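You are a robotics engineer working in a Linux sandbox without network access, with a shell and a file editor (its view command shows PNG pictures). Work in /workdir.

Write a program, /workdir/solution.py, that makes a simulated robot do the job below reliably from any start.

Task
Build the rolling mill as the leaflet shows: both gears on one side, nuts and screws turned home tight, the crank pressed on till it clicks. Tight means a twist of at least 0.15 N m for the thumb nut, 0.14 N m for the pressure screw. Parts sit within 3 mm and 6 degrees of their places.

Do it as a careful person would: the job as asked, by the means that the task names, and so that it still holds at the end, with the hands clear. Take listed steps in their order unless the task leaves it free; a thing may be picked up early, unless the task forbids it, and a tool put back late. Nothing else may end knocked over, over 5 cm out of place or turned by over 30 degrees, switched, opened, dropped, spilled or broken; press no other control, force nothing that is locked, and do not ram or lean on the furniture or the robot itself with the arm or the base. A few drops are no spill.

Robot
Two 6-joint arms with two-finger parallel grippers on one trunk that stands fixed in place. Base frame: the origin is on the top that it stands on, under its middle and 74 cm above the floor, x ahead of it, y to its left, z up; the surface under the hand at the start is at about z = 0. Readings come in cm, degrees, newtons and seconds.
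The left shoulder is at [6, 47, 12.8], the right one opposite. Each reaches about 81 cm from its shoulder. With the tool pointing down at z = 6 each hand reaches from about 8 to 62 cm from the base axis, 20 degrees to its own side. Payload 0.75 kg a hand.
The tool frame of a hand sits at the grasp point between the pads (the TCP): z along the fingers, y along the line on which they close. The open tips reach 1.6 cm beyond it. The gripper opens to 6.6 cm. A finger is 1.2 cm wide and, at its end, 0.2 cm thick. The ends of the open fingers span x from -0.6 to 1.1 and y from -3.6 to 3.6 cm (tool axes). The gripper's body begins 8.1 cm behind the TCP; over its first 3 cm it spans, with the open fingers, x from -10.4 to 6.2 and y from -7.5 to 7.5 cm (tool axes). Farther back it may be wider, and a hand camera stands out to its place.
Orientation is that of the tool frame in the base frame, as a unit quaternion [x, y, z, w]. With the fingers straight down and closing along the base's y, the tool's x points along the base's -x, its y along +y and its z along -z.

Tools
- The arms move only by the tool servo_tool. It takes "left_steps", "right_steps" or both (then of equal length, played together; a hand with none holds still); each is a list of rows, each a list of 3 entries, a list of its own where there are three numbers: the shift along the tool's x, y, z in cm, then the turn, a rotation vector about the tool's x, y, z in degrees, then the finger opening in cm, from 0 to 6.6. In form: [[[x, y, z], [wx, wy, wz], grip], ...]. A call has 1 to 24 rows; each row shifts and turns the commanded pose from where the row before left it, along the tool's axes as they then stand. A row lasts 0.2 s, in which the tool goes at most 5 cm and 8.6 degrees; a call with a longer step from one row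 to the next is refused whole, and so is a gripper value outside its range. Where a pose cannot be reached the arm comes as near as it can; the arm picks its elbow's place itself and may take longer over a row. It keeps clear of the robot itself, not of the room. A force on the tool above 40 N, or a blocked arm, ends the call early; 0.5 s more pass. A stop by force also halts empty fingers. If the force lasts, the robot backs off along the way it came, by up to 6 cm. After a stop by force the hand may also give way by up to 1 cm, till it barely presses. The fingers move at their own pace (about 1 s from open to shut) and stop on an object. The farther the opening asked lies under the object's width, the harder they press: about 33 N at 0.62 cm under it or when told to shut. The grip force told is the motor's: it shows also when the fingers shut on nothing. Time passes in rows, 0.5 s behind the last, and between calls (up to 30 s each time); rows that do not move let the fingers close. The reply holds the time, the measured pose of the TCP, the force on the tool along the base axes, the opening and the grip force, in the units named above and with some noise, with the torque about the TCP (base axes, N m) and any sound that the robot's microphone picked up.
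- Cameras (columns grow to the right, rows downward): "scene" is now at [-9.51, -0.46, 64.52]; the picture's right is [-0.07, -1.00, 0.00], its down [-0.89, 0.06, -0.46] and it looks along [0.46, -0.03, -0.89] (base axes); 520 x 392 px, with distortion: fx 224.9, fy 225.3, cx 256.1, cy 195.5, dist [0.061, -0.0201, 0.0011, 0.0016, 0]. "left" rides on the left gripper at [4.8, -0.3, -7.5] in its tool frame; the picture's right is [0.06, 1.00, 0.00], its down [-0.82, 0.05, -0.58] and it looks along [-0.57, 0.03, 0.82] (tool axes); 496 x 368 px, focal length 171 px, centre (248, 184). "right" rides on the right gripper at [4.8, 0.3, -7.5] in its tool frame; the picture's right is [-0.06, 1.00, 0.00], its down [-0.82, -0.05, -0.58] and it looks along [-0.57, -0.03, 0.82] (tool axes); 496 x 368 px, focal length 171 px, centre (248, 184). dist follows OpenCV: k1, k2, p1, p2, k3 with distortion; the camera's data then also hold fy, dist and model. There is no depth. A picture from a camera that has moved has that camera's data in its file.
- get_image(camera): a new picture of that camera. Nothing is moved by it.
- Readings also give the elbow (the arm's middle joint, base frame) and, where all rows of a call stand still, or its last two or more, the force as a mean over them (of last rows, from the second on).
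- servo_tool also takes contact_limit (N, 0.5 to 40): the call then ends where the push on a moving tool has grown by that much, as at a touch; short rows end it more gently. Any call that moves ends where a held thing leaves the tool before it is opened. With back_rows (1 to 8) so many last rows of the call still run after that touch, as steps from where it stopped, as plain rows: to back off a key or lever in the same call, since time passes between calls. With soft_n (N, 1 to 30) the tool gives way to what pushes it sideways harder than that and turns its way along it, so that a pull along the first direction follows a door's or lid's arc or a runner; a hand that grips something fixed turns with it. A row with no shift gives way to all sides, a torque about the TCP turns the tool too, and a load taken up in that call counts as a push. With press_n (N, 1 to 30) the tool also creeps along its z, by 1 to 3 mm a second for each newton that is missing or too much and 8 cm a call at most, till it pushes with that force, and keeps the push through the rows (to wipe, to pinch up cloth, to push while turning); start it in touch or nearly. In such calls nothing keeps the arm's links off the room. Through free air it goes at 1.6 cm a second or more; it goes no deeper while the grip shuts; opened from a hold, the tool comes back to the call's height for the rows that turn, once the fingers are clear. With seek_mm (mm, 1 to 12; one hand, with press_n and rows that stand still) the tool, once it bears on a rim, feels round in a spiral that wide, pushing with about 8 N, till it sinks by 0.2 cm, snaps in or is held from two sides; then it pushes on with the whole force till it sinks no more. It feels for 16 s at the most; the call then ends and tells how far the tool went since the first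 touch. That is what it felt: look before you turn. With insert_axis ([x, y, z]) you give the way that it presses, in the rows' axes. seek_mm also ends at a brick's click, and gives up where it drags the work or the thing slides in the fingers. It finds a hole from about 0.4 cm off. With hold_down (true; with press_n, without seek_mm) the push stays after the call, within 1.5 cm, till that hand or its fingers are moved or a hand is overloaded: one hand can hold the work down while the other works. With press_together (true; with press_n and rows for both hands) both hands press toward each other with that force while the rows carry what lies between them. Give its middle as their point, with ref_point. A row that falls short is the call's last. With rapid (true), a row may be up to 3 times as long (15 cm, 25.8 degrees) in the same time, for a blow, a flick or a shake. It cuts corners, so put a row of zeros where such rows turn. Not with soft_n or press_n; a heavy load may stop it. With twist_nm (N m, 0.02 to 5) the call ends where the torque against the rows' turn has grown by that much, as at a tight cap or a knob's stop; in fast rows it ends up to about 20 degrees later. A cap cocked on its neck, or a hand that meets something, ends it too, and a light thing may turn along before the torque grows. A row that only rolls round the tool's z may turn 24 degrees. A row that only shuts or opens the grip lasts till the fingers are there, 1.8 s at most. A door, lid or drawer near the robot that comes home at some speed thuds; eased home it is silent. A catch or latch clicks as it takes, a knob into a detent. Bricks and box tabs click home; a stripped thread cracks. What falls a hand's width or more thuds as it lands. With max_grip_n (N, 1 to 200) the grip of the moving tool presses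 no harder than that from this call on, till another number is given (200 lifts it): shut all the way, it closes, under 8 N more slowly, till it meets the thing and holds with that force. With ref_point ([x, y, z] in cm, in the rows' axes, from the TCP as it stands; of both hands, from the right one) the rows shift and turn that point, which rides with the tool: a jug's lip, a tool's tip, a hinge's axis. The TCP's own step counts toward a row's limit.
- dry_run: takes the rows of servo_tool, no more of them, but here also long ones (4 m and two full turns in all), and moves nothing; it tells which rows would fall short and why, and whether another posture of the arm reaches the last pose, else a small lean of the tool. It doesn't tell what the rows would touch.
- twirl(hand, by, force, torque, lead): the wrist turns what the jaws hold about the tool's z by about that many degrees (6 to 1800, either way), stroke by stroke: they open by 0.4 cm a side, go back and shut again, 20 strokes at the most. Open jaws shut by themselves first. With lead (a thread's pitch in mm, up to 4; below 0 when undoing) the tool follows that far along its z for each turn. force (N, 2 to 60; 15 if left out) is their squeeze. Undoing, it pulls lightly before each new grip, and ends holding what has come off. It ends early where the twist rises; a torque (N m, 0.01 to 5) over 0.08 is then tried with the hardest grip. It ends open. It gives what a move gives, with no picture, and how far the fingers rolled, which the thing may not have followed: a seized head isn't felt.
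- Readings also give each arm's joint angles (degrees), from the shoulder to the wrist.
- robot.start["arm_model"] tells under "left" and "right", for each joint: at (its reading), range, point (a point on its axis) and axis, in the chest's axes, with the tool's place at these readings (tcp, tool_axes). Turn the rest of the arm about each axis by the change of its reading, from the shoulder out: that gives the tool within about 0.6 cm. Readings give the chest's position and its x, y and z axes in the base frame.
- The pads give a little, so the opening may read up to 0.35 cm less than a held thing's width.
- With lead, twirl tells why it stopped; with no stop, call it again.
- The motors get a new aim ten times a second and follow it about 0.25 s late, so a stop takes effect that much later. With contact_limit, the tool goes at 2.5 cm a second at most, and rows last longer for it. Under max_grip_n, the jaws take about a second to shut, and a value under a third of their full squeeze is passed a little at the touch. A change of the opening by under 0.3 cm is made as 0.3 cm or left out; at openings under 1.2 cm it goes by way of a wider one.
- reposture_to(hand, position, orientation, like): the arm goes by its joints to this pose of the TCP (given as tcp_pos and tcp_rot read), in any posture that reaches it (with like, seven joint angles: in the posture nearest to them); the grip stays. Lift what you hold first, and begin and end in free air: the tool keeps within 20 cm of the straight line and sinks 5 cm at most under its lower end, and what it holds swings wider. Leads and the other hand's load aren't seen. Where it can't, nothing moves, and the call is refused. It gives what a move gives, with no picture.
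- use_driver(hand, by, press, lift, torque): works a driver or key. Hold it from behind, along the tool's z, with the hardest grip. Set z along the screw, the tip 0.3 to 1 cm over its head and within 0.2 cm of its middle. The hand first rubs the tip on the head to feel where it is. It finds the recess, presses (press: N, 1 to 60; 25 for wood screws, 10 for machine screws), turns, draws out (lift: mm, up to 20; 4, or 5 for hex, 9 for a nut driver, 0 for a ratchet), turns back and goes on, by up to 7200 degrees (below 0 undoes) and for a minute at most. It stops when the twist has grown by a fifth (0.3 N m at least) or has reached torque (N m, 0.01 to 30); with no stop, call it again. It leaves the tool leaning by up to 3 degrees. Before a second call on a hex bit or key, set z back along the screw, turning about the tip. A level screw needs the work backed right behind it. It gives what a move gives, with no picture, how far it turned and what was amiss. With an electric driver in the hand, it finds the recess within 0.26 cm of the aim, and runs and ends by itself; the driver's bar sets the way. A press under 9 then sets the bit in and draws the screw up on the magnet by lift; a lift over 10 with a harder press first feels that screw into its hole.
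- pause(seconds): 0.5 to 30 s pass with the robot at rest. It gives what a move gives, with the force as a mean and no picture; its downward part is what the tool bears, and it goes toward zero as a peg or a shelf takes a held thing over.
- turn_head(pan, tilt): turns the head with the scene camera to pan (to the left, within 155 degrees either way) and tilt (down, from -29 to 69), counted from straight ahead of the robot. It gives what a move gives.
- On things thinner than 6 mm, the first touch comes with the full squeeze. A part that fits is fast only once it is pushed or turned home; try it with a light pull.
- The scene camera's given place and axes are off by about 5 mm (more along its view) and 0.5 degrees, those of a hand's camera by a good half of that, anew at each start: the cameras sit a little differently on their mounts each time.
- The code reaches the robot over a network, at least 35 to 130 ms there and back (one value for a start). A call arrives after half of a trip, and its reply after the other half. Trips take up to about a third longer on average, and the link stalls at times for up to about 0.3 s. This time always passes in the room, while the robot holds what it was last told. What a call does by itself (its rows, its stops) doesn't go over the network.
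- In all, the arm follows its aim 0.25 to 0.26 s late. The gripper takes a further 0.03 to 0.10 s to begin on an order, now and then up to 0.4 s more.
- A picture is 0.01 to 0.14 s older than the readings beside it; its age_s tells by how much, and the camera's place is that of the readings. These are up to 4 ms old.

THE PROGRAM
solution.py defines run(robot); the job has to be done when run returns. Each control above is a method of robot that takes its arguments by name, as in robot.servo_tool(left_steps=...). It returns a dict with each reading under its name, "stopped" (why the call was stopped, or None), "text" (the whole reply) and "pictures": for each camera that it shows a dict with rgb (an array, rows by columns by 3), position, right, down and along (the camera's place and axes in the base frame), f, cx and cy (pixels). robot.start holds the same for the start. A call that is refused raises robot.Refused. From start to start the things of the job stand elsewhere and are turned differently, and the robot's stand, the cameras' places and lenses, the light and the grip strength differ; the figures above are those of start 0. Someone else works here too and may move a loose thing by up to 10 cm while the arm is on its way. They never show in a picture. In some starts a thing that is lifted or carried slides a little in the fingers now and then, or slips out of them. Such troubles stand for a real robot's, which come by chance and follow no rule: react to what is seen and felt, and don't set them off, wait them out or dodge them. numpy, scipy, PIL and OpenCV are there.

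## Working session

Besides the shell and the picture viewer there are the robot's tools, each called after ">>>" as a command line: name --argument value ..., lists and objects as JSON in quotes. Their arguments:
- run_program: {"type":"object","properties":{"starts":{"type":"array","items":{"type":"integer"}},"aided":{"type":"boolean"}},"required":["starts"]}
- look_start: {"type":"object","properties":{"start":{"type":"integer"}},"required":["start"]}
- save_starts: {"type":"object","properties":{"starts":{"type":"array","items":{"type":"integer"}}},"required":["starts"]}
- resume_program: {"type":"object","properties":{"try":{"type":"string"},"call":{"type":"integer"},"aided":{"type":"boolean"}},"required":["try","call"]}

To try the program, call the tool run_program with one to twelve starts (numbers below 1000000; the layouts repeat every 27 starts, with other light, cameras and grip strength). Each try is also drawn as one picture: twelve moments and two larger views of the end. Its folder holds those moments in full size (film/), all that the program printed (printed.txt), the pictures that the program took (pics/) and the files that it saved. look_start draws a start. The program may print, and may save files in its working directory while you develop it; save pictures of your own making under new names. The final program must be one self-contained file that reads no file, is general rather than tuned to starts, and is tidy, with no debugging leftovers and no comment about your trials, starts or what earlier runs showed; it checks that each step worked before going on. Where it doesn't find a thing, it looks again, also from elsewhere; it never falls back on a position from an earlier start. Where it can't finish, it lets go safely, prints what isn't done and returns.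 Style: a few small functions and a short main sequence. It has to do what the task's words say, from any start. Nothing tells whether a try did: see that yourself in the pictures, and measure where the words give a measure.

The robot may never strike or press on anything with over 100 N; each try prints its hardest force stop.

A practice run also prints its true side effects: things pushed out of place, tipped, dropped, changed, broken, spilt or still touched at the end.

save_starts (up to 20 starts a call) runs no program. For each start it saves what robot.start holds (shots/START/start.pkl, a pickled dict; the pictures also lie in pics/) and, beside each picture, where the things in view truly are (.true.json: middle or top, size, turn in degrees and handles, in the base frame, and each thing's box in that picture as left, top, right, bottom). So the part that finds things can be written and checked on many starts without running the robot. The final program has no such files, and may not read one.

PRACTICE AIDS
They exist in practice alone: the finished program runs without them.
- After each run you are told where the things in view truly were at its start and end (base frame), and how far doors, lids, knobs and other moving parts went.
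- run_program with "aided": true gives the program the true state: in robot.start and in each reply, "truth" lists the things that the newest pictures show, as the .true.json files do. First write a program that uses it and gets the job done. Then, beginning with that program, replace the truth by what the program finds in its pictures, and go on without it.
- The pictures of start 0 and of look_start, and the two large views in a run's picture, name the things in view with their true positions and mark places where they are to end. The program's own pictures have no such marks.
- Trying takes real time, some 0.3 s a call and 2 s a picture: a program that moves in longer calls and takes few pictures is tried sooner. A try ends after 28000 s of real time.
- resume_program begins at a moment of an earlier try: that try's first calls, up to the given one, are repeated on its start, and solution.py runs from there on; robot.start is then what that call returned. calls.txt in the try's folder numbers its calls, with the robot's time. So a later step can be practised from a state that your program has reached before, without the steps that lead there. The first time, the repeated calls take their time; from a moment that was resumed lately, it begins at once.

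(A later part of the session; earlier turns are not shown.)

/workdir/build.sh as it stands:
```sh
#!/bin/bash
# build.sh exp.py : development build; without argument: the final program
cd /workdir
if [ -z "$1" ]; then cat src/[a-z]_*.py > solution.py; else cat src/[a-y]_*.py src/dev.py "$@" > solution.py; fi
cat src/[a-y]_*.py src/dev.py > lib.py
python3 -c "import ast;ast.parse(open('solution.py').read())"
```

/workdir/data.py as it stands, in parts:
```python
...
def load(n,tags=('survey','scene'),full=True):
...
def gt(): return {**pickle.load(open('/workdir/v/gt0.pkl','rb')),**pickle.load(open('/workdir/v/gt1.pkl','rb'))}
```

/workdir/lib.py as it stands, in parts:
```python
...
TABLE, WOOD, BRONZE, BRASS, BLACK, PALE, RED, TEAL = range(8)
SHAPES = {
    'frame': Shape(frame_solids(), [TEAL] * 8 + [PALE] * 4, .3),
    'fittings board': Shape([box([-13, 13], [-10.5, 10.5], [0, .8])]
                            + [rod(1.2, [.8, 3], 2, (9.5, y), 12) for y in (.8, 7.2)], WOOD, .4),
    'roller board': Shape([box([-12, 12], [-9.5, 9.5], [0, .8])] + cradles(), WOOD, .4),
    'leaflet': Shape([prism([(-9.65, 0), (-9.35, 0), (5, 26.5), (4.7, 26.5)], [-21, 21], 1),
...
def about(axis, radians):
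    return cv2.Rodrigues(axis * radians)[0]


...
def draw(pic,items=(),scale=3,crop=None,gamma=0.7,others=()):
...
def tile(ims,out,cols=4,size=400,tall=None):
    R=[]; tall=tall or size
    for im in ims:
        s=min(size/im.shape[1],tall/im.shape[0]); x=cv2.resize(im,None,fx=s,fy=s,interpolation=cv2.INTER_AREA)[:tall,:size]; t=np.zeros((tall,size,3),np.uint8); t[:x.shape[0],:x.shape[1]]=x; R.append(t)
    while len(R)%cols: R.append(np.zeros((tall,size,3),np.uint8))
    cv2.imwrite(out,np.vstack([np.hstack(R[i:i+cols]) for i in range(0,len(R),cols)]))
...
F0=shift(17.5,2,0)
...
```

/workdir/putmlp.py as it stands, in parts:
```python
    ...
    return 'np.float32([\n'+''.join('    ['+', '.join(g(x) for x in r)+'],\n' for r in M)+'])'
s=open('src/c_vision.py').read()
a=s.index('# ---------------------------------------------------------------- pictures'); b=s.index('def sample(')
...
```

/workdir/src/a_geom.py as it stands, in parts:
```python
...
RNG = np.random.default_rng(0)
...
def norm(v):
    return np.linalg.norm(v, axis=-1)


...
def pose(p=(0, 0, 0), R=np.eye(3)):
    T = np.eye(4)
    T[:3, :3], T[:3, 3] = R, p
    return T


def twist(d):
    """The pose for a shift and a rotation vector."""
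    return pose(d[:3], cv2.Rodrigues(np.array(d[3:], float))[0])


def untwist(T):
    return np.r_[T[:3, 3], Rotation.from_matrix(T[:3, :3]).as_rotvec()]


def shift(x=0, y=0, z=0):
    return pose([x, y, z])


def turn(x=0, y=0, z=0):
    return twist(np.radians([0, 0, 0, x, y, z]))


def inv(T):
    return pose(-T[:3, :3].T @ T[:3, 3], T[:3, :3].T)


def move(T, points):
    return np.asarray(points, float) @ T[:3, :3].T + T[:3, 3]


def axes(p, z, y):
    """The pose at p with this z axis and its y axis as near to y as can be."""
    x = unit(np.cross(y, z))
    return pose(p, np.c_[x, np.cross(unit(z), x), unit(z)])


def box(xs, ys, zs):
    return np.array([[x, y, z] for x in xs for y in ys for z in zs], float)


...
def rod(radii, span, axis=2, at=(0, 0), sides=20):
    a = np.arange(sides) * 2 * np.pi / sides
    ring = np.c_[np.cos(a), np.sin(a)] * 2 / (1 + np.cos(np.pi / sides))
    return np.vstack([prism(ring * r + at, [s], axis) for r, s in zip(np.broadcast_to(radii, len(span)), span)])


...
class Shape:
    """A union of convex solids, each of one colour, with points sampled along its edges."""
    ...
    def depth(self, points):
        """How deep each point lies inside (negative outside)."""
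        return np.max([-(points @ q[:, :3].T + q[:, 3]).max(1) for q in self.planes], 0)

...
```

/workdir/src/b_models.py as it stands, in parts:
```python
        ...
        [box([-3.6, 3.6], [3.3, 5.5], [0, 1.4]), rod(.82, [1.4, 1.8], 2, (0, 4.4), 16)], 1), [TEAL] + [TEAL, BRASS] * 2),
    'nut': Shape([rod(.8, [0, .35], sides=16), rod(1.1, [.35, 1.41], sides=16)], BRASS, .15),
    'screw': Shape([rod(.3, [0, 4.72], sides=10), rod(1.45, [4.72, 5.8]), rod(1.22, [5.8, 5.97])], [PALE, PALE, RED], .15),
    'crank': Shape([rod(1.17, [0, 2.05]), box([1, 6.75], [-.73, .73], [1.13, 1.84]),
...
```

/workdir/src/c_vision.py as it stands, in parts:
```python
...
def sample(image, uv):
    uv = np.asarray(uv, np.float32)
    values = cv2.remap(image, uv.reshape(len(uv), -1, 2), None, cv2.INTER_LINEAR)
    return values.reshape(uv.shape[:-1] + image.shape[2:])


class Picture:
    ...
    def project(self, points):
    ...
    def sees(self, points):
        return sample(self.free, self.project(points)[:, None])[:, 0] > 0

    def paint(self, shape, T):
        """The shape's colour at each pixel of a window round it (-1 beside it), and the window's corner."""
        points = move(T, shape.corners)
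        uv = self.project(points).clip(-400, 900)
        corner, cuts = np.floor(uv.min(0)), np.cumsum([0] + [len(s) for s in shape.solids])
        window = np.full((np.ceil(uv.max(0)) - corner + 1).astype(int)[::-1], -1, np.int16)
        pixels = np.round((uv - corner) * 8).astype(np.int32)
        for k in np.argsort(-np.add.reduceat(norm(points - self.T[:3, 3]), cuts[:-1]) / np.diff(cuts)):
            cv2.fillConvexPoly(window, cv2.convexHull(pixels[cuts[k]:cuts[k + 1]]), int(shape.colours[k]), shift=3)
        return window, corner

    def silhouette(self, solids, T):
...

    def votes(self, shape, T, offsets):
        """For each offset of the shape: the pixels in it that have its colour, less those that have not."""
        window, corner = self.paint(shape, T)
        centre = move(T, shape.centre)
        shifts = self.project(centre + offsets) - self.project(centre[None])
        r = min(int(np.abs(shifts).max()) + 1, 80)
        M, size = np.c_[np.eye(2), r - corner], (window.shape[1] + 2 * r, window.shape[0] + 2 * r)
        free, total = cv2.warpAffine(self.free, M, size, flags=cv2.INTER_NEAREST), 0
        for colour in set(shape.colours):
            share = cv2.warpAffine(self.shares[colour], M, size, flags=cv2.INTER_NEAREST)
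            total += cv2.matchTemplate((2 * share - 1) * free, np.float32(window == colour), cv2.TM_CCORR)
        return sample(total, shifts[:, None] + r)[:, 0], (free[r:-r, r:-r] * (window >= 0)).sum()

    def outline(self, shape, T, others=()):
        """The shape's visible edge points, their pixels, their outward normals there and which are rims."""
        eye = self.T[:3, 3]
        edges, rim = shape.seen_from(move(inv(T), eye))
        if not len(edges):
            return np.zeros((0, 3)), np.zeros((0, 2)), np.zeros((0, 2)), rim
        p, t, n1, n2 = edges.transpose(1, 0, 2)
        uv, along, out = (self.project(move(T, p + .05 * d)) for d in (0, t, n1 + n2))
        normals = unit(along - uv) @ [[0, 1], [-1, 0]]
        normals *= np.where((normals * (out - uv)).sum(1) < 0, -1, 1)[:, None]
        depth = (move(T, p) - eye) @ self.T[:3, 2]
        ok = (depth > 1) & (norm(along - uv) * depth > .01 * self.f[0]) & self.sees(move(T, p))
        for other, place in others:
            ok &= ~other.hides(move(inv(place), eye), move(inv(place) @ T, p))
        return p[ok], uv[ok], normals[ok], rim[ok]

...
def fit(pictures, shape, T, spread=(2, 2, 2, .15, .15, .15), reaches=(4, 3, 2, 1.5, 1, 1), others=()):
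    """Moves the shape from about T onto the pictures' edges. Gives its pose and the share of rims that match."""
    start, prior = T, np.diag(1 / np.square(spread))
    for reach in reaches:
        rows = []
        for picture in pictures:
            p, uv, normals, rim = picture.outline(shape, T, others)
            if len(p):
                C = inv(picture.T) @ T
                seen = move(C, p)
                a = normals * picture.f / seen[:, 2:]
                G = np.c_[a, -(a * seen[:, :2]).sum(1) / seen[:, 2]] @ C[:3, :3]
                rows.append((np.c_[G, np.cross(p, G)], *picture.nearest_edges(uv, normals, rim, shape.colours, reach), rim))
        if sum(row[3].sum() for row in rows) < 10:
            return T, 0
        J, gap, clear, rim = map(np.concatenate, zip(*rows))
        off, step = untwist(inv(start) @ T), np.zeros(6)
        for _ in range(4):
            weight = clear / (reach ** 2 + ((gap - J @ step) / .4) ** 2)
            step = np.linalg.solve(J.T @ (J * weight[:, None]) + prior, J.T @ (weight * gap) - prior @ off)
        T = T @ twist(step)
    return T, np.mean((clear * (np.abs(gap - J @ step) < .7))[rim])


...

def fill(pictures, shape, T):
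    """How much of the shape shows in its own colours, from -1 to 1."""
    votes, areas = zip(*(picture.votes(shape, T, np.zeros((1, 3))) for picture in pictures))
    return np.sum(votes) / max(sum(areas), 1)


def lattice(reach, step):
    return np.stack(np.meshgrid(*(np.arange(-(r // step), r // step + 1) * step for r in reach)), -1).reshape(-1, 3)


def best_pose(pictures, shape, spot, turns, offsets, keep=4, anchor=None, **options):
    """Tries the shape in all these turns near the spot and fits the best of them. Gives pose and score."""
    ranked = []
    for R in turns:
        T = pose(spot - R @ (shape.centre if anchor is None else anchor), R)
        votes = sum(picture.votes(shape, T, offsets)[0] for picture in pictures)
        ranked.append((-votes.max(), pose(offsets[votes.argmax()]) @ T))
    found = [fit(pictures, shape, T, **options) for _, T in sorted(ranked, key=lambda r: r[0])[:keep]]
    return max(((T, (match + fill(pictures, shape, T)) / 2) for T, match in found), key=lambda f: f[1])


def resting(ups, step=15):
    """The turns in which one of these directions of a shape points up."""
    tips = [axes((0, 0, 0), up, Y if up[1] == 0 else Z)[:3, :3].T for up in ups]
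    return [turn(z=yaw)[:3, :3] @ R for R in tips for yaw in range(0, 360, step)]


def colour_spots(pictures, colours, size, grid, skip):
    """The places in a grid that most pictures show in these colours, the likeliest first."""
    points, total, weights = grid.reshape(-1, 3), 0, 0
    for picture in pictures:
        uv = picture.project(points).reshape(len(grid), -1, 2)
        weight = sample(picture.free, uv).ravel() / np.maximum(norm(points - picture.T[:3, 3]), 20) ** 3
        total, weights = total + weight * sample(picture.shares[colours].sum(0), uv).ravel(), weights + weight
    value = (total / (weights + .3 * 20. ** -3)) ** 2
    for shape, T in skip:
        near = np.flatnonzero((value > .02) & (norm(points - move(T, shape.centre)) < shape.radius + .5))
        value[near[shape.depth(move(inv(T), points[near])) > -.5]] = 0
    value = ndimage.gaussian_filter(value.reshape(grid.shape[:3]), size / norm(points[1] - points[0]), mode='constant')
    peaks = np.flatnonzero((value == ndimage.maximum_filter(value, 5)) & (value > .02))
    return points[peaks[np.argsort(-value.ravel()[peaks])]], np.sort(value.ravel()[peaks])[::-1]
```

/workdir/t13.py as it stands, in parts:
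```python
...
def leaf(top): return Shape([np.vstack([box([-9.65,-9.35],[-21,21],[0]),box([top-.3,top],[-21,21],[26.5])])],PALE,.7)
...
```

```bash
cd /workdir && python3 - <<'E'
import re
s=open('src/c_vision.py').read()
i=s.index('def resting'); j=s.index('def colour_spots')
s=s[:i]+s[j:]
open('src/c_vision.py','w').write(s)
E
cat > src/e_find.py <<'E'


# ---------------------------------------------------------------- finding things

class Thing:
    def __init__(self, kind, T, score=1):
        self.kind, self.shape, self.T, self.score = kind, SHAPES[kind], T, score

    @property
    def centre(self):
        return move(self.T, self.shape.centre)

    def holds(self, points, margin=0):
        return self.shape.depth(move(inv(self.T), points)) > -margin


def spins(axis, step):
    return [twist(np.r_[0, 0, 0, axis * np.radians(a)]) for a in range(0, 360, step)]


Look = namedtuple('Look', 'colours size mark ups alike')
LOOKS = {  # the colours, size and place of a patch that marks a part; what points up at rest; turns that change nothing
    'crank': Look([RED], .9, (6, 0, 4.6), [Y, -Y], [pose()]),
    'bridge': Look([TEAL, BRASS], 2, (0, 0, .7), [Z, -Z], spins(Z, 180)),
    'drive roller': Look([PALE], 1.2, (0, 0, 0), [Z], spins(Y, 10)),
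    'top roller': Look([PALE], 1.2, (0, 0, 0), [Z], spins(Y, 10)),
    'bearing': Look([BRONZE], 1, (0, 0, 1.7), [Z, -Z, X, Y], spins(Z, 180)),
    'nut': Look([BRASS], .6, (0, 0, .8), [Z, -Z, X], spins(Z, 10)),
    'block': Look([BLACK], .9, (0, 0, 1.4), [Z, -Z, X, Y], spins(Z, 180)),
    'screw': Look([PALE, RED], .7, (0, 0, 5.3), [Z, -Z, X], spins(Z, 10)),
}


def raised(up):
    """The turn that makes this direction of a shape point up."""
    return inv(axes((0, 0, 0), up, Y if abs(up[1]) < .5 else Z))


def nearest_views(pictures, point, count=5):
    seeing = [p for p in pictures if p.sees(point + box(*[[-1.3, 1.3]] * 3)).all()]
    return sorted(seeing, key=lambda p: norm(p.T[:3, 3] - point))[:count]


def identify(kind, pictures, spot):
    """The pose that best explains a spot as this kind of part: at rest, or else tilted."""
    look, shape, views = LOOKS[kind], SHAPES[kind], nearest_views(pictures, spot)
    reach = max(1.25, 1.5 * look.size)
    offsets = lattice((reach, reach, reach), reach / 4.1)
    found = [best_pose(views, shape, spot, [(S @ raised(up))[:3, :3] for S in spins(Z, 15)], offsets, 3, look.mark)
             for up in look.ups]
    T, score = max(found, key=lambda f: f[1])
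    tilts = [about(RNG.normal(size=3), .35) @ F[:3, :3] for F, _ in found + [(T, 0)] * 3 for _ in range(20)]
    tilted, better = best_pose(views, shape, move(T, look.mark), tilts, offsets / 2, 6, look.mark)
    return Thing(kind, tilted, better) if better > score + .02 else Thing(kind, T, score)


def find(kind, count, pictures, known, grid):
    """Up to so many parts of a kind, among things that are known already."""
    look, found = LOOKS[kind], []
    spots, values = colour_spots(pictures, look.colours, look.size, grid, [(t.shape, t.T) for t in known])
    for spot, value in list(zip(spots, values))[:count + 5]:
        if value > .12 and nearest_views(pictures, spot) and not any(t.holds([spot], .3)[0] and t.score > .5 for t in found):
            found.append(identify(kind, pictures, spot))
    best = []
    for thing in sorted(found, key=lambda t: -t.score):
        if thing.score > .1 and not any(other.holds([thing.centre, move(thing.T, look.mark)]).any() for other in known + best):
            best.append(thing)
    return best
E
./build.sh exp/e9.py
cat > t17.py <<'E'
from data import *
import sys
GT=gt(); OUT={}
COUNT={'crank':1,'bridge':1,'drive roller':1,'top roller':1,'bearing':4,'nut':2,'block':2,'screw':2}
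def diff(k,A,B):
    al=LOOKS[k].alike; sh=SHAPES[k]
    return norm(move(A,sh.centre)-move(B,sh.centre)),min(np.degrees(norm(untwist(inv(A)@B@S)[3:])) for S in (al if len(al)<3 else spins(Y if 'roller' in k else Z,2)))
if __name__=='__main__':
  for n in eval(sys.argv[1]):
    d=load(n,full=False); t0=time.time(); o=[]
    lf=[t for t in d['truth'] if 'leaflet' in t['name']][0]
    known=[Thing('frame',F0),Thing('robot',pose()),Thing('leaflet',pose([*lf['centre'][:2],0])@turn(z=lf['yaw']+90))]
    for k,c in COUNT.items():
        side='left' if k in('bridge','drive roller','top roller') else 'right'; s=1 if side=='left' else -1
        grid=np.mgrid[-6:48:.5,min(0,42*s):max(0,42*s):.5,.5:7.1:.5].transpose(1,2,3,0)
        f=find(k,c,d[side],known,grid); known+=f[:c]; r=[]
        for i,th in enumerate(f[:c+1]):
            e,a=min(diff(k,th.T,T) for kk,T,m,t in GT[n] if kk==k)
            r.append(f'({th.score:.2f})' if i>=c else f'{th.score:.2f}'+(f'!{e:.1f}/{a:.0f}' if e>.25 or a>6 else ''))
        o.append(k[:2]+' '+' '.join(r)+(' MISSING' if len(f)<c else ''))
    OUT[n]=[(t.kind,t.T,t.score) for t in known[3:]]
    print(n,' | '.join(o),round(time.time()-t0),flush=True)
    pickle.dump(OUT[n],open(f'v/found{n}.pkl','wb'))
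E
export OMP_NUM_THREADS=1 OPENBLAS_NUM_THREADS=1; (python3 t17.py "range(0,27,2)" > v/a.txt 2>&1 & python3 t17.py "range(1,27,2)" > v/b.txt 2>&1; wait); sort -n v/a.txt v/b.txt
```

```text
       ~~~~~~~~~~~~~~~~~~~~~~~~~~~~~~~~~~~~~~~~~~~~~~~~~^^^
       ~~~~~~~~~~~~~~~~~~~~~~~~~~~~~~~~~~~~~~~~~~~~~~~~~^^^
    lf=[t for t in d['truth'] if 'leaflet' in t['name']][0]
    lf=[t for t in d['truth'] if 'leaflet' in t['name']][0]
  File "/workdir/t17.py", line 11, in <module>
  File "/workdir/t17.py", line 11, in <module>
0 cr 0.68 | br 0.74 (0.72) | dr 0.54 (0.42) | to 0.52 (0.12) | be 0.58 0.58 0.57 0.54 (0.45) | nu 0.86 0.80!0.5/22 | bl 0.66 0.64 (0.55) | sc 0.63!21.3/89 0.63!32.4/91 (0.61) 28
IndexError: list index out of range
IndexError: list index out of range
Traceback (most recent call last):
Traceback (most recent call last):
1 cr 0.63 | br 0.78 (0.65) | dr 0.64 (0.56) | to 0.59 (0.52) | be 0.57!0.1/180 0.56 0.51 0.48 | nu 0.81 0.77 | bl 0.71 0.59!11.2/83 (0.58) | sc 0.67!14.3/95 0.57 (0.57) 38
2 cr 0.61 | br 0.81 (0.76) | dr 0.63 (0.54) | to 0.68 (0.50) | be 0.57!0.1/179 0.56 0.49 0.45 | nu 0.77 0.46 | bl 0.67 0.67 (0.56) | sc 0.62!12.9/168 0.62!8.5/170 (0.61) 35
3 cr 0.55 | br 0.70 (0.61) | dr 0.63 (0.56) | to 0.56 (0.54) | be 0.51 0.49 0.46 0.43 | nu 0.71 0.62 | bl 0.66!20.5/164 0.53 (0.52) | sc 0.57!26.5/80 0.56!19.6/79 (0.47) 47
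4 cr 0.69 | br 0.83 (0.64) | dr 0.65 (0.59) | to 0.69 (0.54) | be 0.62 0.59 0.58 0.53 | nu 0.82 0.35!0.3/111 | bl 0.72 0.67!20.6/57 (0.64) | sc 0.62 0.61!14.0/95 (0.57) 41
5 cr 0.55 | br 0.76 (0.61) | dr 0.60!39.7/92 (0.54) | to 0.70!29.9/96 (0.60) | be 0.60 0.55 0.54 0.49 | nu 0.71 0.67 | bl 0.61 0.58!19.8/162 (0.50) | sc 0.48 0.29!16.1/92 (0.24) 43
6 cr 0.63 | br 0.78 (0.46) | dr 0.57 (0.49) | to 0.61 (0.44) | be 0.55!0.3/1 0.51!0.2/9 0.50 0.49 | nu 0.67 0.62 | bl 0.64!26.0/97 0.63!12.2/34 (0.59) | sc 0.62!27.8/129 0.56!15.1/94 (0.56) 39
7 cr 0.63 | br 0.80 (0.60) | dr 0.61 (0.53) | to 0.62 (0.44) | be 0.60 0.48 0.46 0.45 | nu 0.81 0.79 | bl 0.71 0.70 (0.70) | sc 0.64!28.5/164 0.64!12.0/32 (0.61) 42
8 cr 0.62 | br 0.80 (0.60) | dr 0.70 (0.63) | to 0.67 (0.50) | be 0.52 0.48 0.47 0.42 | nu 0.86 0.82 | bl 0.68!19.7/167 0.66 (0.57) | sc 0.64!20.1/98 0.58!16.2/102 (0.55) 44
9 cr 0.61 | br 0.78 (0.59) | dr 0.56 (0.47) | to 0.57 (0.32) | be 0.54 0.53 0.51 0.45 | nu 0.77 0.75 | bl 0.60 0.58 (0.56) | sc 0.70 0.64!9.4/17 (0.63) 39
10 cr 0.72 | br 0.71 (0.58) | dr 0.50 (0.43) | to 0.57!10.8/78 (0.49) | be 0.66 0.64 0.48 0.47 (0.45) | nu 0.79 0.73 | bl 0.67 0.67 (0.63) | sc 0.65!21.9/110 0.63 (0.61) 42
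11 cr 0.71 | br 0.82 (0.63) | dr 0.80 (0.61) | to 0.66 (0.57) | be 0.65 0.59 0.55 0.50 | nu 0.83 0.83 | bl 0.76 0.71 (0.70) | sc 0.62!14.0/175 0.59!24.1/86 (0.54) 40
12 cr 0.50 | br 0.75 (0.60) | dr 0.60 (0.52) | to 0.59 (0.41) | be 0.51 0.49 0.47 0.44 | nu 0.83 0.47!0.2/12 | bl 0.66!20.3/164 0.58!12.1/115 (0.54) | sc 0.57!28.3/81 0.55 (0.54) 40
13 cr 0.57 | br 0.81 (0.62) | dr 0.67 (0.54) | to 0.57 (0.32) | be 0.57 0.52!0.3/3 0.48 0.44!0.1/177 | nu 0.73 0.72 | bl 0.66!23.2/164 0.50!12.8/74 (0.50) | sc 0.61!26.1/140 0.56!9.4/162 (0.49) 42
14 cr 0.67 | br 0.84 (0.63) | dr 0.58!6.5/1 (0.58) | to 0.65!6.6/1 (0.60) | be 0.55 0.53 0.50 0.49 | nu 0.83 0.73 | bl 0.66 0.64!19.1/104 (0.59) | sc 0.69 0.62!13.3/109 (0.59) 36
15 cr 0.67 | br 0.79 (0.60) | dr 0.66 (0.60) | to 0.69 (0.57) | be 0.63 0.59!0.1/179 0.58 0.55 | nu 0.78 0.59 | bl 0.69 0.67 (0.61) | sc 0.59!11.1/125 0.58!8.8/144 (0.53) 42
16 cr 0.66 | br 0.80 (0.65) | dr 0.65 (0.53) | to 0.63 (0.51) | be 0.57 0.56 0.55 0.53 | nu 0.84 0.81 | bl 0.68!23.2/106 0.68 (0.67) | sc 0.63!24.4/85 0.62!11.7/166 (0.60) 42
18 cr 0.68 | br 0.77 (0.60) | dr 0.56 (0.50) | to 0.56 (0.42) | be 0.59 0.56 0.55 0.55 | nu 0.85 0.34!0.2/170 | bl 0.73 0.67!19.1/165 (0.64) | sc 0.64 0.58!12.0/96 (0.57) 39
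```

```bash
cd /workdir && cat > t18.py <<'E'
from t17 import *
ims=[]
for n in eval(sys.argv[1]):
    d=load(n,full=False)
    for k,T,sc in pickle.load(open(f'v/found{n}.pkl','rb')):
        e,a=min(diff(k,T,T2) for kk,T2,m,t in GT[n] if kk==k)
        if e>.25 or a>6:
            th=Thing(k,T); P=nearest_views(d['left' if th.centre[1]>0 else 'right'],th.centre)
            if P: ims.append(draw(P[0],[(k,T)],4,True)); print(len(ims),n,k,round(sc,2),th.centre,round(e,1),round(a),len(P))
tile(ims[:24],'v/x.png',6,260)
E
python3 t18.py "range(0,9)"
```

```text
1 0 nut 0.8 [ 19.22 -10.84   0.42] 0.5 22 2
2 0 screw 0.63 [44.64 -6.49  2.82] 21.3 89 2
3 0 screw 0.63 [ -4.36 -33.24   6.01] 32.4 91 1
4 1 bearing 0.57 [  4.24 -23.76   2.55] 0.1 180 5
5 1 block 0.59 [  2.59 -36.42   6.07] 11.2 83 1
6 1 screw 0.67 [37.79 -9.77  6.58] 14.3 95 1
7 2 bearing 0.57 [  5.02 -23.06   2.59] 0.1 179 3
8 2 screw 0.62 [ 36.5  -12.21   4.43] 12.9 168 3
9 2 screw 0.62 [ 30.33 -13.32   8.96] 8.5 170 1
10 3 block 0.66 [ 1.35 -6.4   7.34] 20.5 164 1
11 3 screw 0.57 [  1.28 -11.12   6.  ] 26.5 80 2
12 3 screw 0.56 [37.32 -9.02  5.94] 19.6 79 1
13 4 nut 0.35 [ 26.72 -11.54   0.95] 0.3 111 4
14 4 block 0.67 [ 2.29 -6.93  7.42] 20.6 57 1
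15 4 screw 0.61 [ 35.56 -10.69   7.18] 14.0 95 2
16 5 drive roller 0.6 [40.69 10.01  3.67] 39.7 92 1
17 5 block 0.58 [ 2.01 -6.61  7.32] 19.8 162 1
18 5 screw 0.29 [ 40.3  -27.22   3.4 ] 16.1 92 4
19 6 bearing 0.55 [  5.2  -33.31   2.47] 0.3 1 2
20 6 bearing 0.51 [  8.9  -12.22   2.11] 0.2 9 4
21 6 block 0.64 [ 1.65 -6.09  7.61] 26.0 97 1
22 6 block 0.63 [  2.17 -36.56   4.65] 12.2 34 1
23 6 screw 0.62 [  1.5  -10.55   5.74] 27.8 129 2
24 6 screw 0.56 [ 32.29 -10.08   6.98] 15.1 94 2
25 7 screw 0.64 [ -1.07 -11.1    8.65] 28.5 164 1
26 7 screw 0.64 [ 37.6  -12.69   7.  ] 12.0 32 2
27 8 block 0.68 [ 0.48 -7.22  7.72] 19.7 167 1
28 8 screw 0.64 [43.55 -9.47  3.46] 20.1 98 2
29 8 screw 0.58 [ 38.71 -10.43   7.33] 16.2 102 2
```

View /workdir/v/x.png

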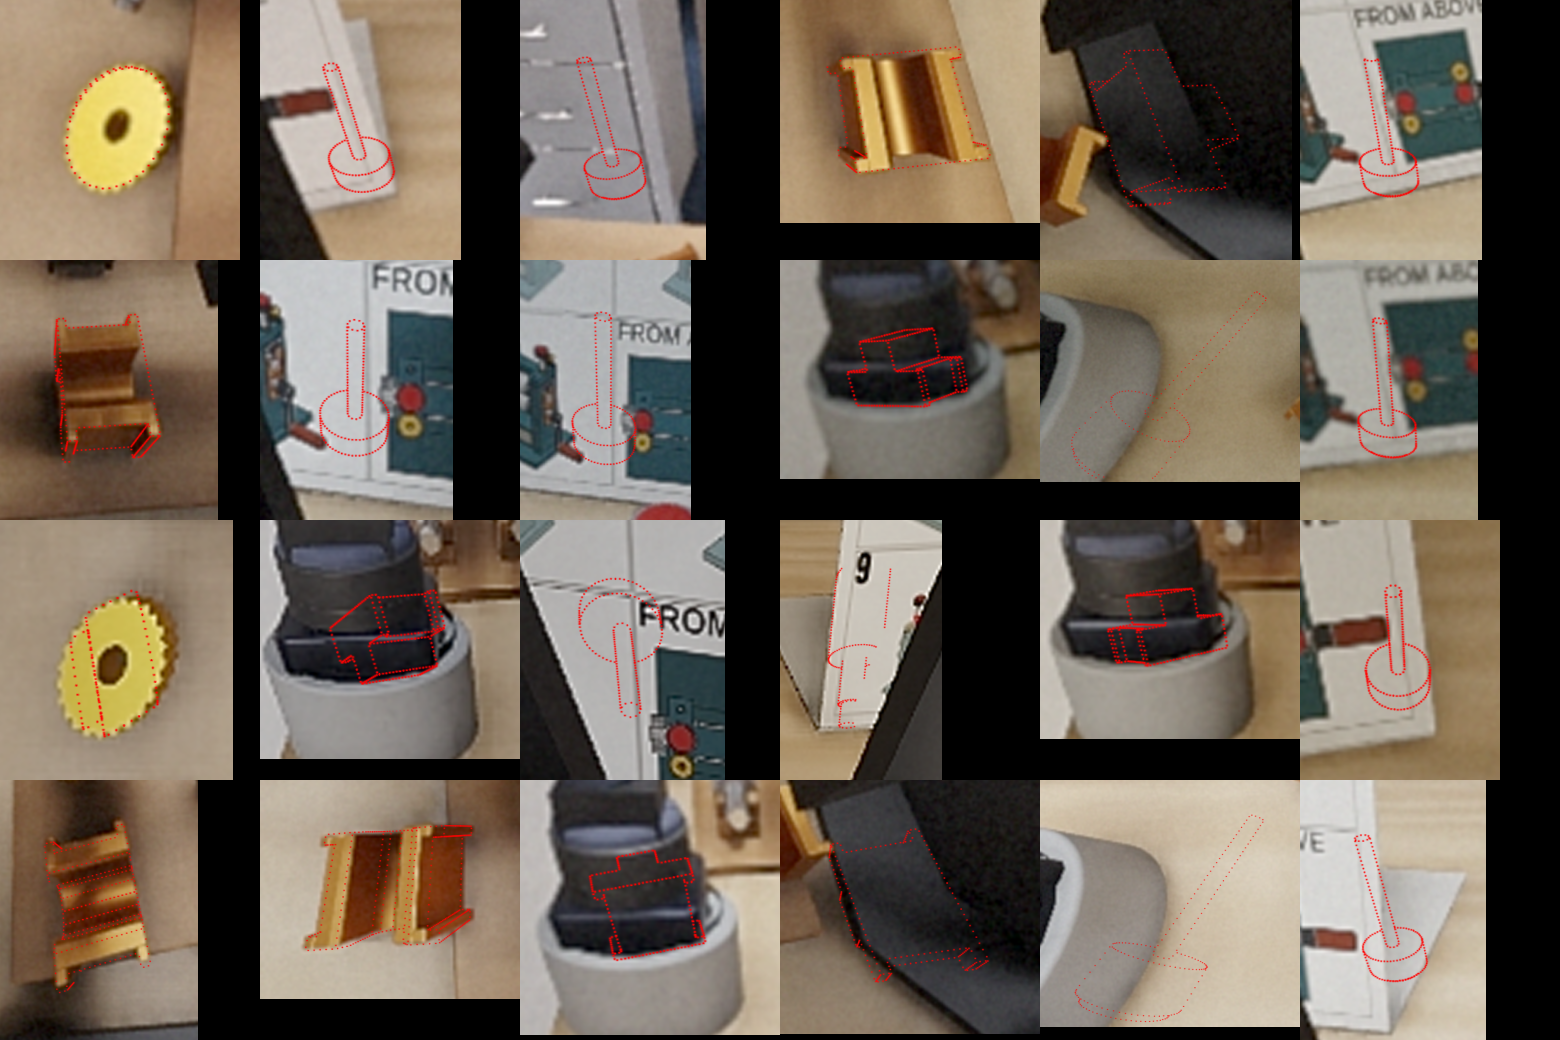

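```bash
cd /workdir && python3 - <<'E'
s=open('src/c_vision.py').read()
old=s[s.index('def fill('):s.index('def lattice')]
new='''def contrast(pictures, shape, T):
    """How much more of the shape's colours there is in its outline than round it, up to 1."""
    sums = np.zeros((2, 2))
    for picture in pictures:
        window, corner = picture.paint(shape, T)
        free, *shares = picture.crop(corner, window.shape, set(shape.colours))
        near, far = (cv2.dilate(np.uint8(window >= 0), np.ones((k, k), np.uint8)) for k in (3, 9))
        own = sum(share * (window == colour) for colour, share in zip(set(shape.colours), shares))
        sums += [[(mask * free * values).sum(), (mask * free).sum()]
                 for mask, values in ((window >= 0, own), (far - near, sum(shares)))]
    return np.subtract(*(sums[:, 0] / (sums[:, 1] + 1)))


'''
s=s.replace(old,new)
s=s.replace('''        corner, cuts = np.floor(uv.min(0)), np.cumsum([0] + [len(s) for s in shape.solids])
        window = np.full((np.ceil(uv.max(0)) - corner + 1).astype(int)[::-1], -1, np.int16)''','''        corner, cuts = np.floor(uv.min(0)) - 4, np.cumsum([0] + [len(s) for s in shape.solids])
        window = np.full((np.ceil(uv.max(0)) - corner + 5).astype(int)[::-1], -1, np.int16)''')
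old=s[s.index('    def votes('):s.index('    def outline')]
new='''    def crop(self, corner, size, colours):
        """A window of the free pixels and of these colours' shares."""
        return [cv2.warpAffine(layer, np.c_[np.eye(2), -corner], tuple(map(int, size[::-1])), flags=cv2.INTER_NEAREST)
                for layer in [self.free] + [self.shares[colour] for colour in colours]]

    def votes(self, shape, T, offsets):
        """For each offset of the shape: the pixels in it that have its colour, less those that have not."""
        window, corner = self.paint(shape, T)
        centre = move(T, shape.centre)
        shifts = self.project(centre + offsets) - self.project(centre[None])
        r = min(int(np.abs(shifts).max()) + 1, 80)
        free, *shares = self.crop(corner - r, np.add(window.shape, 2 * r), set(shape.colours))
        total = sum(cv2.matchTemplate((2 * share - 1) * free, np.float32(window == colour), cv2.TM_CCORR)
                    for colour, share in zip(set(shape.colours), shares))
        return sample(total, shifts[:, None] + r)[:, 0]

'''
s=s.replace(old,new)
s=s.replace("picture.votes(shape, T, offsets)[0] for","picture.votes(shape, T, offsets) for").replace("(match + fill(pictures, shape, T)) / 2","(match + contrast(pictures, shape, T)) / 2")
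s=s.replace("    return T, np.mean((clear * (np.abs(gap - J @ step) < .7))[rim])","""    hits = clear * (np.abs(gap - J @ step) < .7)
    return T, .3 + (hits - .3).sum() / (max(rim.sum(), 1) * 1.4)""")
old=s[s.index('def colour_spots'):]
new='''def colour_spots(pictures, colours, size, grid, known):
    """The places in a grid that most pictures show in these colours, the likeliest first. Known things are left out."""
    points, total, weights = grid.reshape(-1, 3), 0, 0
    for picture in pictures:
        uv = picture.project(points).reshape(len(grid), -1, 2)
        explained = picture.silhouette([move(t.T, s) for t in known for s in t.shape.solids], pose())
        weight = sample(picture.free * (1 - cv2.dilate(explained, np.ones((5, 5), np.uint8))), uv).ravel()
        weight = weight / np.maximum(norm(points - picture.T[:3, 3]), 20) ** 3
        total, weights = total + weight * sample(picture.shares[colours].sum(0), uv).ravel(), weights + weight
    value = (total / (weights + .3 * 20. ** -3)) ** 2
    value = ndimage.gaussian_filter(value.reshape(grid.shape[:3]), size / norm(points[1] - points[0]), mode='constant')
    peaks = np.flatnonzero((value == ndimage.maximum_filter(value, 5)) & (value > .08))
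    return points[peaks[np.argsort(-value.ravel()[peaks])]]
'''
s=s.replace(old,new)
open('src/c_vision.py','w').write(s)
s=open('src/e_find.py').read()
s=s.replace('''    spots, values = colour_spots(pictures, look.colours, look.size, grid, [(t.shape, t.T) for t in known])
    for spot, value in list(zip(spots, values))[:count + 5]:
        if value > .12 and nearest_views''','''    for spot in colour_spots(pictures, look.colours, look.size, grid, known)[:count + 5]:
        if nearest_views''')
s=s.replace("if thing.score > .1 and not","if thing.score > .1 and -.5 < move(thing.T, thing.shape.corners)[:, 2].min() < 1.6 and not")
open('src/e_find.py','w').write(s)
s=open('src/b_models.py').read()
s=s.replace("Shape([rod(.8, [0, .35], sides=16), rod(1.1, [.35, 1.41], sides=16)], BRASS, .15)","Shape([rod(.8, [0, .35], sides=16), rod(1.1, [.35, 1.41], sides=16)]\n                 + [rod(.3, [z, z + .03], sides=8) for z in (-.03, 1.41)], BRASS, .15)")
open('src/b_models.py','w').write(s)
s=open('t17.py').read()
s=s.replace("lf=[t for t in d['truth'] if 'leaflet' in t['name']][0]","lf=leaf(n,d)").replace("Thing('leaflet',pose([*lf['centre'][:2],0])@turn(z=lf['yaw']+90))]","Thing('leaflet',lf)]")
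s=s.replace("if __name__","""def leaf(n,d):
    import json
    L=[t for t in d['truth'] if 'leaflet' in t['name']]
    return pose([*L[0]['centre'][:2],0])@turn(z=L[0]['yaw']+90) if L else shift(46,0,0)
if __name__""")
open('t17.py','w').write(s)
E
./build.sh exp/e9.py; export OMP_NUM_THREADS=1 OPENBLAS_NUM_THREADS=1; (python3 t17.py "range(0,27,2)" > v/a.txt 2>&1 & python3 t17.py "range(1,27,2)" > v/b.txt 2>&1; wait); sort -n v/a.txt v/b.txt
```

```text
0 cr 0.70 | br 0.76 | dr 0.55 (0.50) | to 0.55 | be 0.68 0.67 0.66 0.65 | nu 0.88 0.87 | bl 0.74 0.72 (0.48) | sc 0.63 0.58 25
1 cr 0.70 (0.18) | br 0.85 | dr 0.58 (0.56) | to 0.58 | be 0.69!0.1/180 0.68 0.67 0.65 | nu 0.88 0.87 | bl 0.77 0.64 (0.25) | sc 0.68 0.62 30
2 cr 0.67 (0.31) | br 0.84 | dr 0.54!6.5/1 (0.53) | to 0.48!6.5/1 | be 0.71!0.1/179 0.68 0.66 0.65 | nu 0.82 0.67 | bl 0.73 0.72 (0.45) | sc 0.59 0.47 (0.13) 27
3 cr 0.60 | br 0.76 | dr 0.57 (0.51) | to 0.53 | be 0.59 0.59 0.57 0.56 | nu 0.74 0.67 | bl 0.56 0.53 | sc 0.56!0.3/6 0.50 37
4 cr 0.72 (0.36) | br 0.83 (0.35) | dr 0.59 (0.59) | to 0.63 | be 0.75 0.70 0.69 0.66 | nu 0.89 0.58 | bl 0.78 0.67 | sc 0.63 0.58 33
5 cr 0.62 | br 0.80 | dr 0.54!6.5/1 (0.52) | to 0.50!6.5/2 | be 0.68 0.65 0.62 0.60 | nu 0.77 0.76 | bl 0.67 0.29!1.0/127 | sc 0.59 0.48 39
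6 cr 0.69 | br 0.83 | dr 0.53 (0.52) | to 0.61 | be 0.68!0.2/177 0.65 0.62 0.61 | nu 0.75 0.74 | bl 0.68 0.62 | sc 0.63 0.56 31
7 cr 0.65 | br 0.85 | dr 0.55 (0.52) | to 0.56 | be 0.71 0.65 0.62 0.62 | nu 0.85 0.85 | bl 0.71 0.70 | sc 0.61 0.60 (0.37) 33
8 cr 0.65 | br 0.87 | dr 0.60 (0.58) | to 0.60 (0.26) | be 0.65 0.62 0.62 0.59 | nu 0.89 0.87 | bl 0.68 0.55 | sc 0.59 0.50 30
9 cr 0.64 (0.19) | br 0.84 | dr 0.47 (0.45) | to 0.55 | be 0.65 0.63 0.62 0.61 (0.54) | nu 0.79 0.78 | bl 0.63 0.62 | sc 0.70 0.68 35
10 cr 0.72 | br 0.73 (0.22) | dr 0.52 (0.51) | to 0.53 | be 0.76 0.74 0.65 0.62 | nu 0.86 0.83 | bl 0.72 0.71 | sc 0.72 0.63 35
11 cr 0.71 | br 0.84 | dr 0.69 (0.57) | to 0.60 | be 0.73 0.70!0.1/179 0.67 0.66 | nu 0.90 0.88 | bl 0.79 0.71 | sc 0.66 0.65 34
12 cr 0.58 | br 0.77 (0.37) | dr 0.59 (0.55) | to 0.59 | be 0.60 0.58 0.55 0.55 | nu 0.80 0.58 | bl 0.59 0.56 | sc 0.64 0.58 (0.37) 34
13 cr 0.63 (0.26) | br 0.83 | dr 0.65 (0.57) | to 0.58 | be 0.65 0.62!0.3/179 0.58 0.54 | nu 0.78 0.69 | bl 0.54 0.44 | sc 0.58 0.57 (0.29) 29
14 cr 0.72 (0.18) | br 0.85 (0.31) | dr 0.56!6.5/1 (0.51) | to 0.60!6.6/1 | be 0.68 0.66 0.65 0.61 | nu 0.89 0.77 | bl 0.72 MISSING | sc 0.74 0.60 (0.18) 24
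15 cr 0.70 (0.34) | br 0.84 | dr 0.61 (0.59) | to 0.63 | be 0.72 0.71 0.69 0.68!0.1/179 | nu 0.87 0.67 | bl 0.76 0.73 | sc 0.61 0.58 (0.34) 33
16 cr 0.71 (0.30) | br 0.82 | dr 0.56 (0.53) | to 0.58 | be 0.70 0.69 0.68 0.66 | nu 0.90 0.89 | bl 0.71 0.65 | sc 0.68 0.62 (0.16) 35
17 cr 0.65 | br 0.85 | dr 0.67 (0.57) | to 0.62 | be 0.74 0.67 0.62 0.62 | nu 0.86 0.81 | bl 0.66 MISSING | sc 0.65 0.61 (0.40) 35
18 cr 0.72 (0.17) | br 0.82 | dr 0.53 (0.53) | to 0.56 | be 0.68 0.68 0.68 0.68 | nu 0.88 0.64 | bl 0.77 0.70 | sc 0.72 0.66 35
19 cr 0.64 | br 0.78 | dr 0.65 (0.59) | to 0.63 (0.30) | be 0.70 0.69 0.67 0.66 | nu 0.74 0.60 | bl 0.71 0.66 | sc 0.60!0.3/8 0.55 (0.34) 39
20 cr 0.63 | br 0.85 | dr 0.57 (0.52) | to 0.54 | be 0.70 0.67 0.66 0.63!0.2/179 | nu 0.85 0.79 | bl 0.69 0.63 | sc 0.61 0.53 36
21 cr 0.59 | br 0.76 | dr 0.68 (0.54) | to 0.55 (0.27) | be 0.67 0.62!0.3/179 0.59!0.3/1 0.58!0.3/0 | nu 0.78 0.76 | bl 0.66 0.64!0.3/0 | sc 0.55 0.53!0.4/0 (0.13) 47
22 cr 0.70 | br 0.85 | dr 0.52!6.5/0 (0.49) | to 0.56!6.5/1 | be 0.70 0.67 0.65 0.63 | nu 0.85 0.85 | bl 0.78 0.36!1.7/171 | sc 0.67 0.55 (0.23) 33
23 cr 0.70 | br 0.87 | dr 0.61 (0.57) | to 0.63 | be 0.67 0.65!0.3/7 0.62 0.61 | nu 0.84 0.65 | bl 0.67 0.62 (0.30) | sc 0.66 0.54 39
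24 cr 0.68 | br 0.81 | dr 0.62 (0.50) | to 0.53 | be 0.73 0.70 0.69 0.62 | nu 0.89 0.54!1.3/124 (0.50) | bl 0.70 0.67 | sc 0.67 0.53 (0.15) 32
25 cr 0.63 (0.29) | br 0.86 | dr 0.59 (0.57) | to 0.61 | be 0.66 0.63 0.62 0.62 | nu 0.80 0.76 | bl 0.64 0.60 | sc 0.58 0.52 (0.30) 35
26 cr 0.69 | br 0.81 | dr 0.49 (0.46) | to 0.48 | be 0.68 0.67 0.66 0.64 | nu 0.86 0.82 | bl 0.73 0.71 | sc 0.68 0.64 (0.37) 35
```

```bash
cd /workdir && cat > t19.py <<'E'
from t17 import *
ims=[]
for n in (5,14,17,22):
    d=load(n,full=False)
    for k,T,m,t in GT[n]:
        if k=='block' and T[1,3]<-31.5:
            print(n,t); th=Thing(k,T)
            for p in nearest_views(d['right'],th.centre,5):
                u=p.project(th.centre[None])[0]; ims.append(draw(p,[(k,T)],4,np.r_[u-45,u+45].clip(0),.5))
            while len(ims)%5: ims.append(np.zeros((9,9,3),np.uint8))
tile(ims[:25],'v/x.png',5,330)
E
python3 t19.py
```

```text
5 {'name': 'pressure block', 'centre': [10.6, -35.3, 1.3], 'size': [2.7, 3.8, 2.2], 'yaw': -130.0, 'tilt': 41, 'foot_top_z': [-0.8, 3.3]}
14 {'name': 'pressure block', 'centre': [12.5, -35.0, 1.3], 'size': [2.7, 3.8, 2.2], 'yaw': 162.0, 'tilt': 41, 'foot_top_z': [-0.8, 3.3]}
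17 {'name': 'pressure block', 'centre': [11.7, -35.3, 1.3], 'size': [2.7, 3.8, 2.2], 'yaw': -155.0, 'tilt': 41, 'foot_top_z': [-0.8, 3.3]}
22 {'name': 'pressure block', 'centre': [9.5, -34.9, 1.1], 'size': [2.7, 3.8, 2.2], 'yaw': -84.0, 'tilt': 0, 'foot_top_z': [0.0, 2.2]}
```

View /workdir/v/x.png

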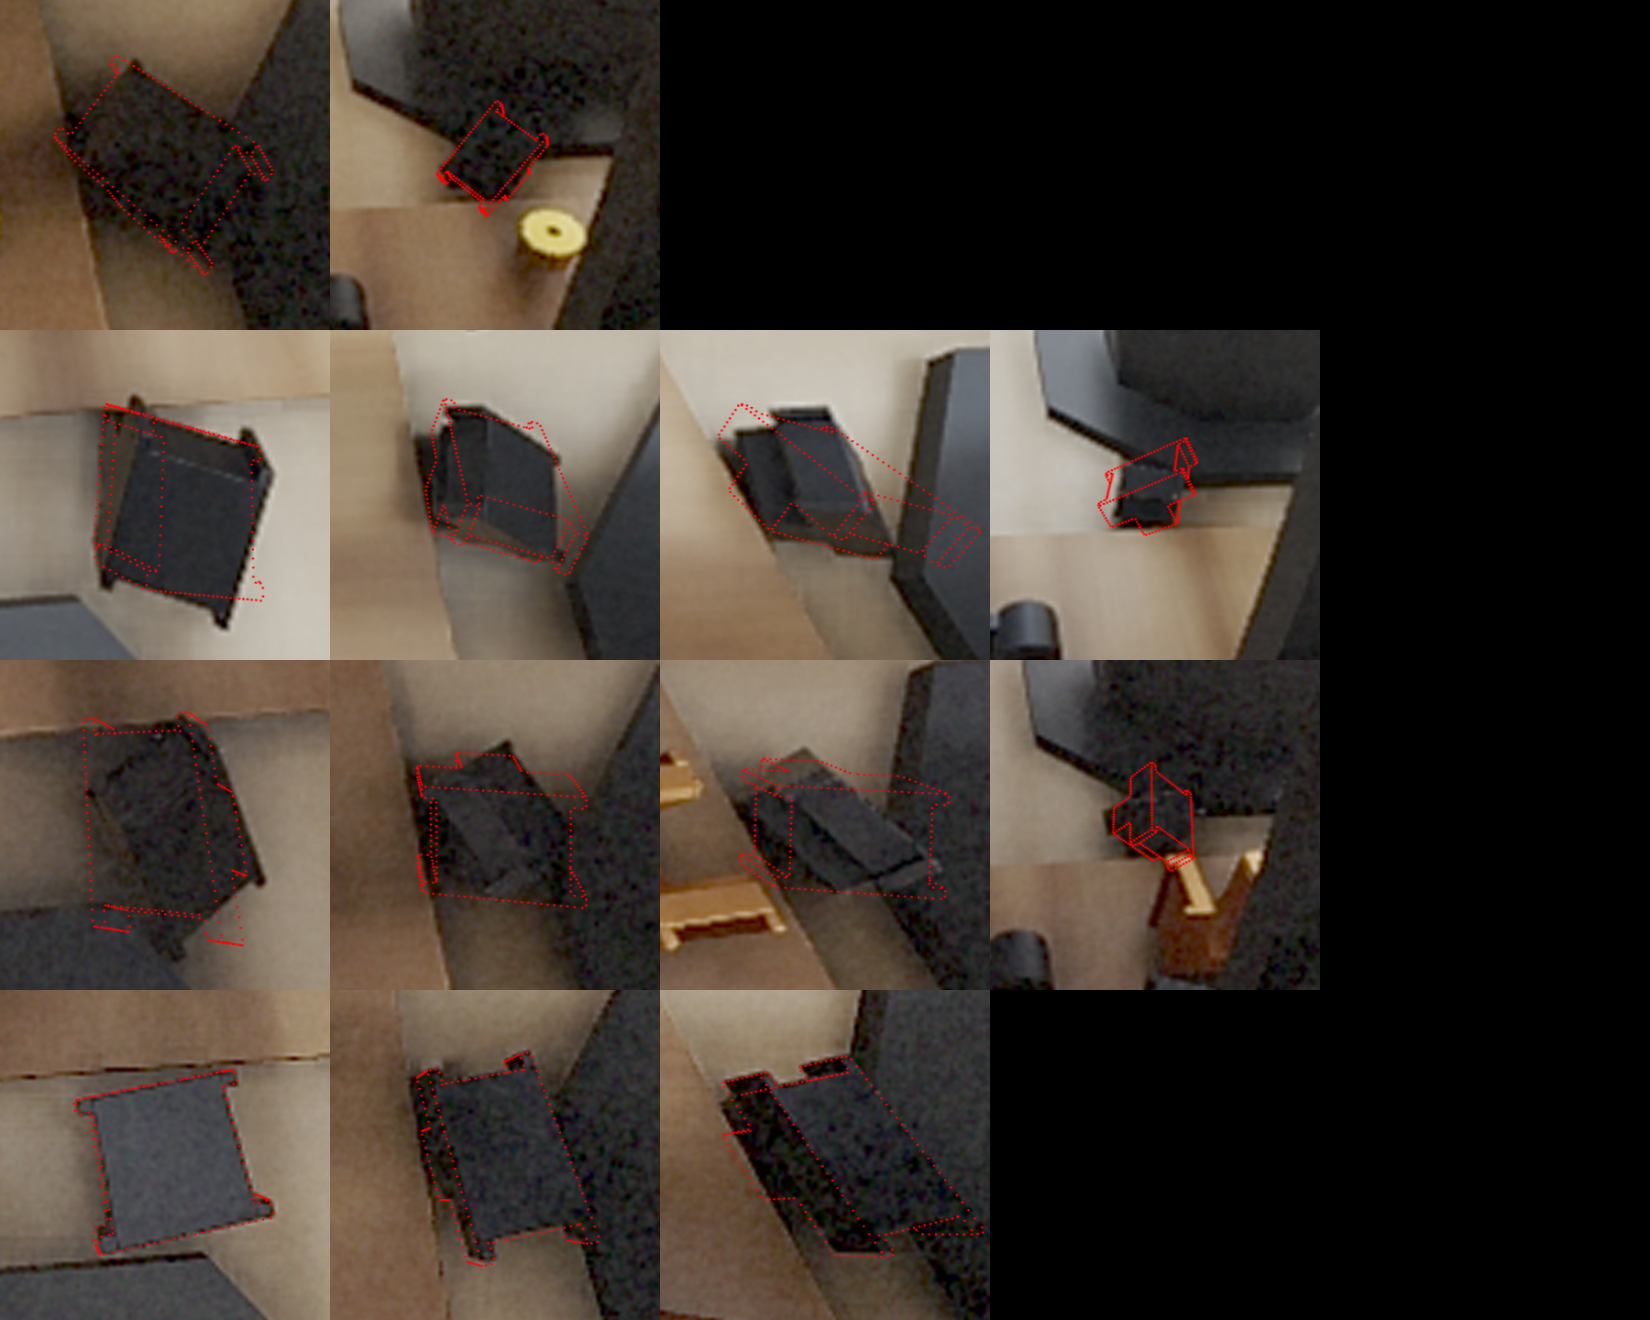

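```bash
cd /workdir && cat > t20.py <<'E'
from t17 import *
ims=[]
d=load(14,full=False); P=d['right']
for i in (1,2,8,9,10,6): ims.append(draw(P[i],[('robot',pose())],2,None,.45))
tile(ims,'v/x.png',3,600,450)
E
python3 t20.py
```

```text
(no output)
```

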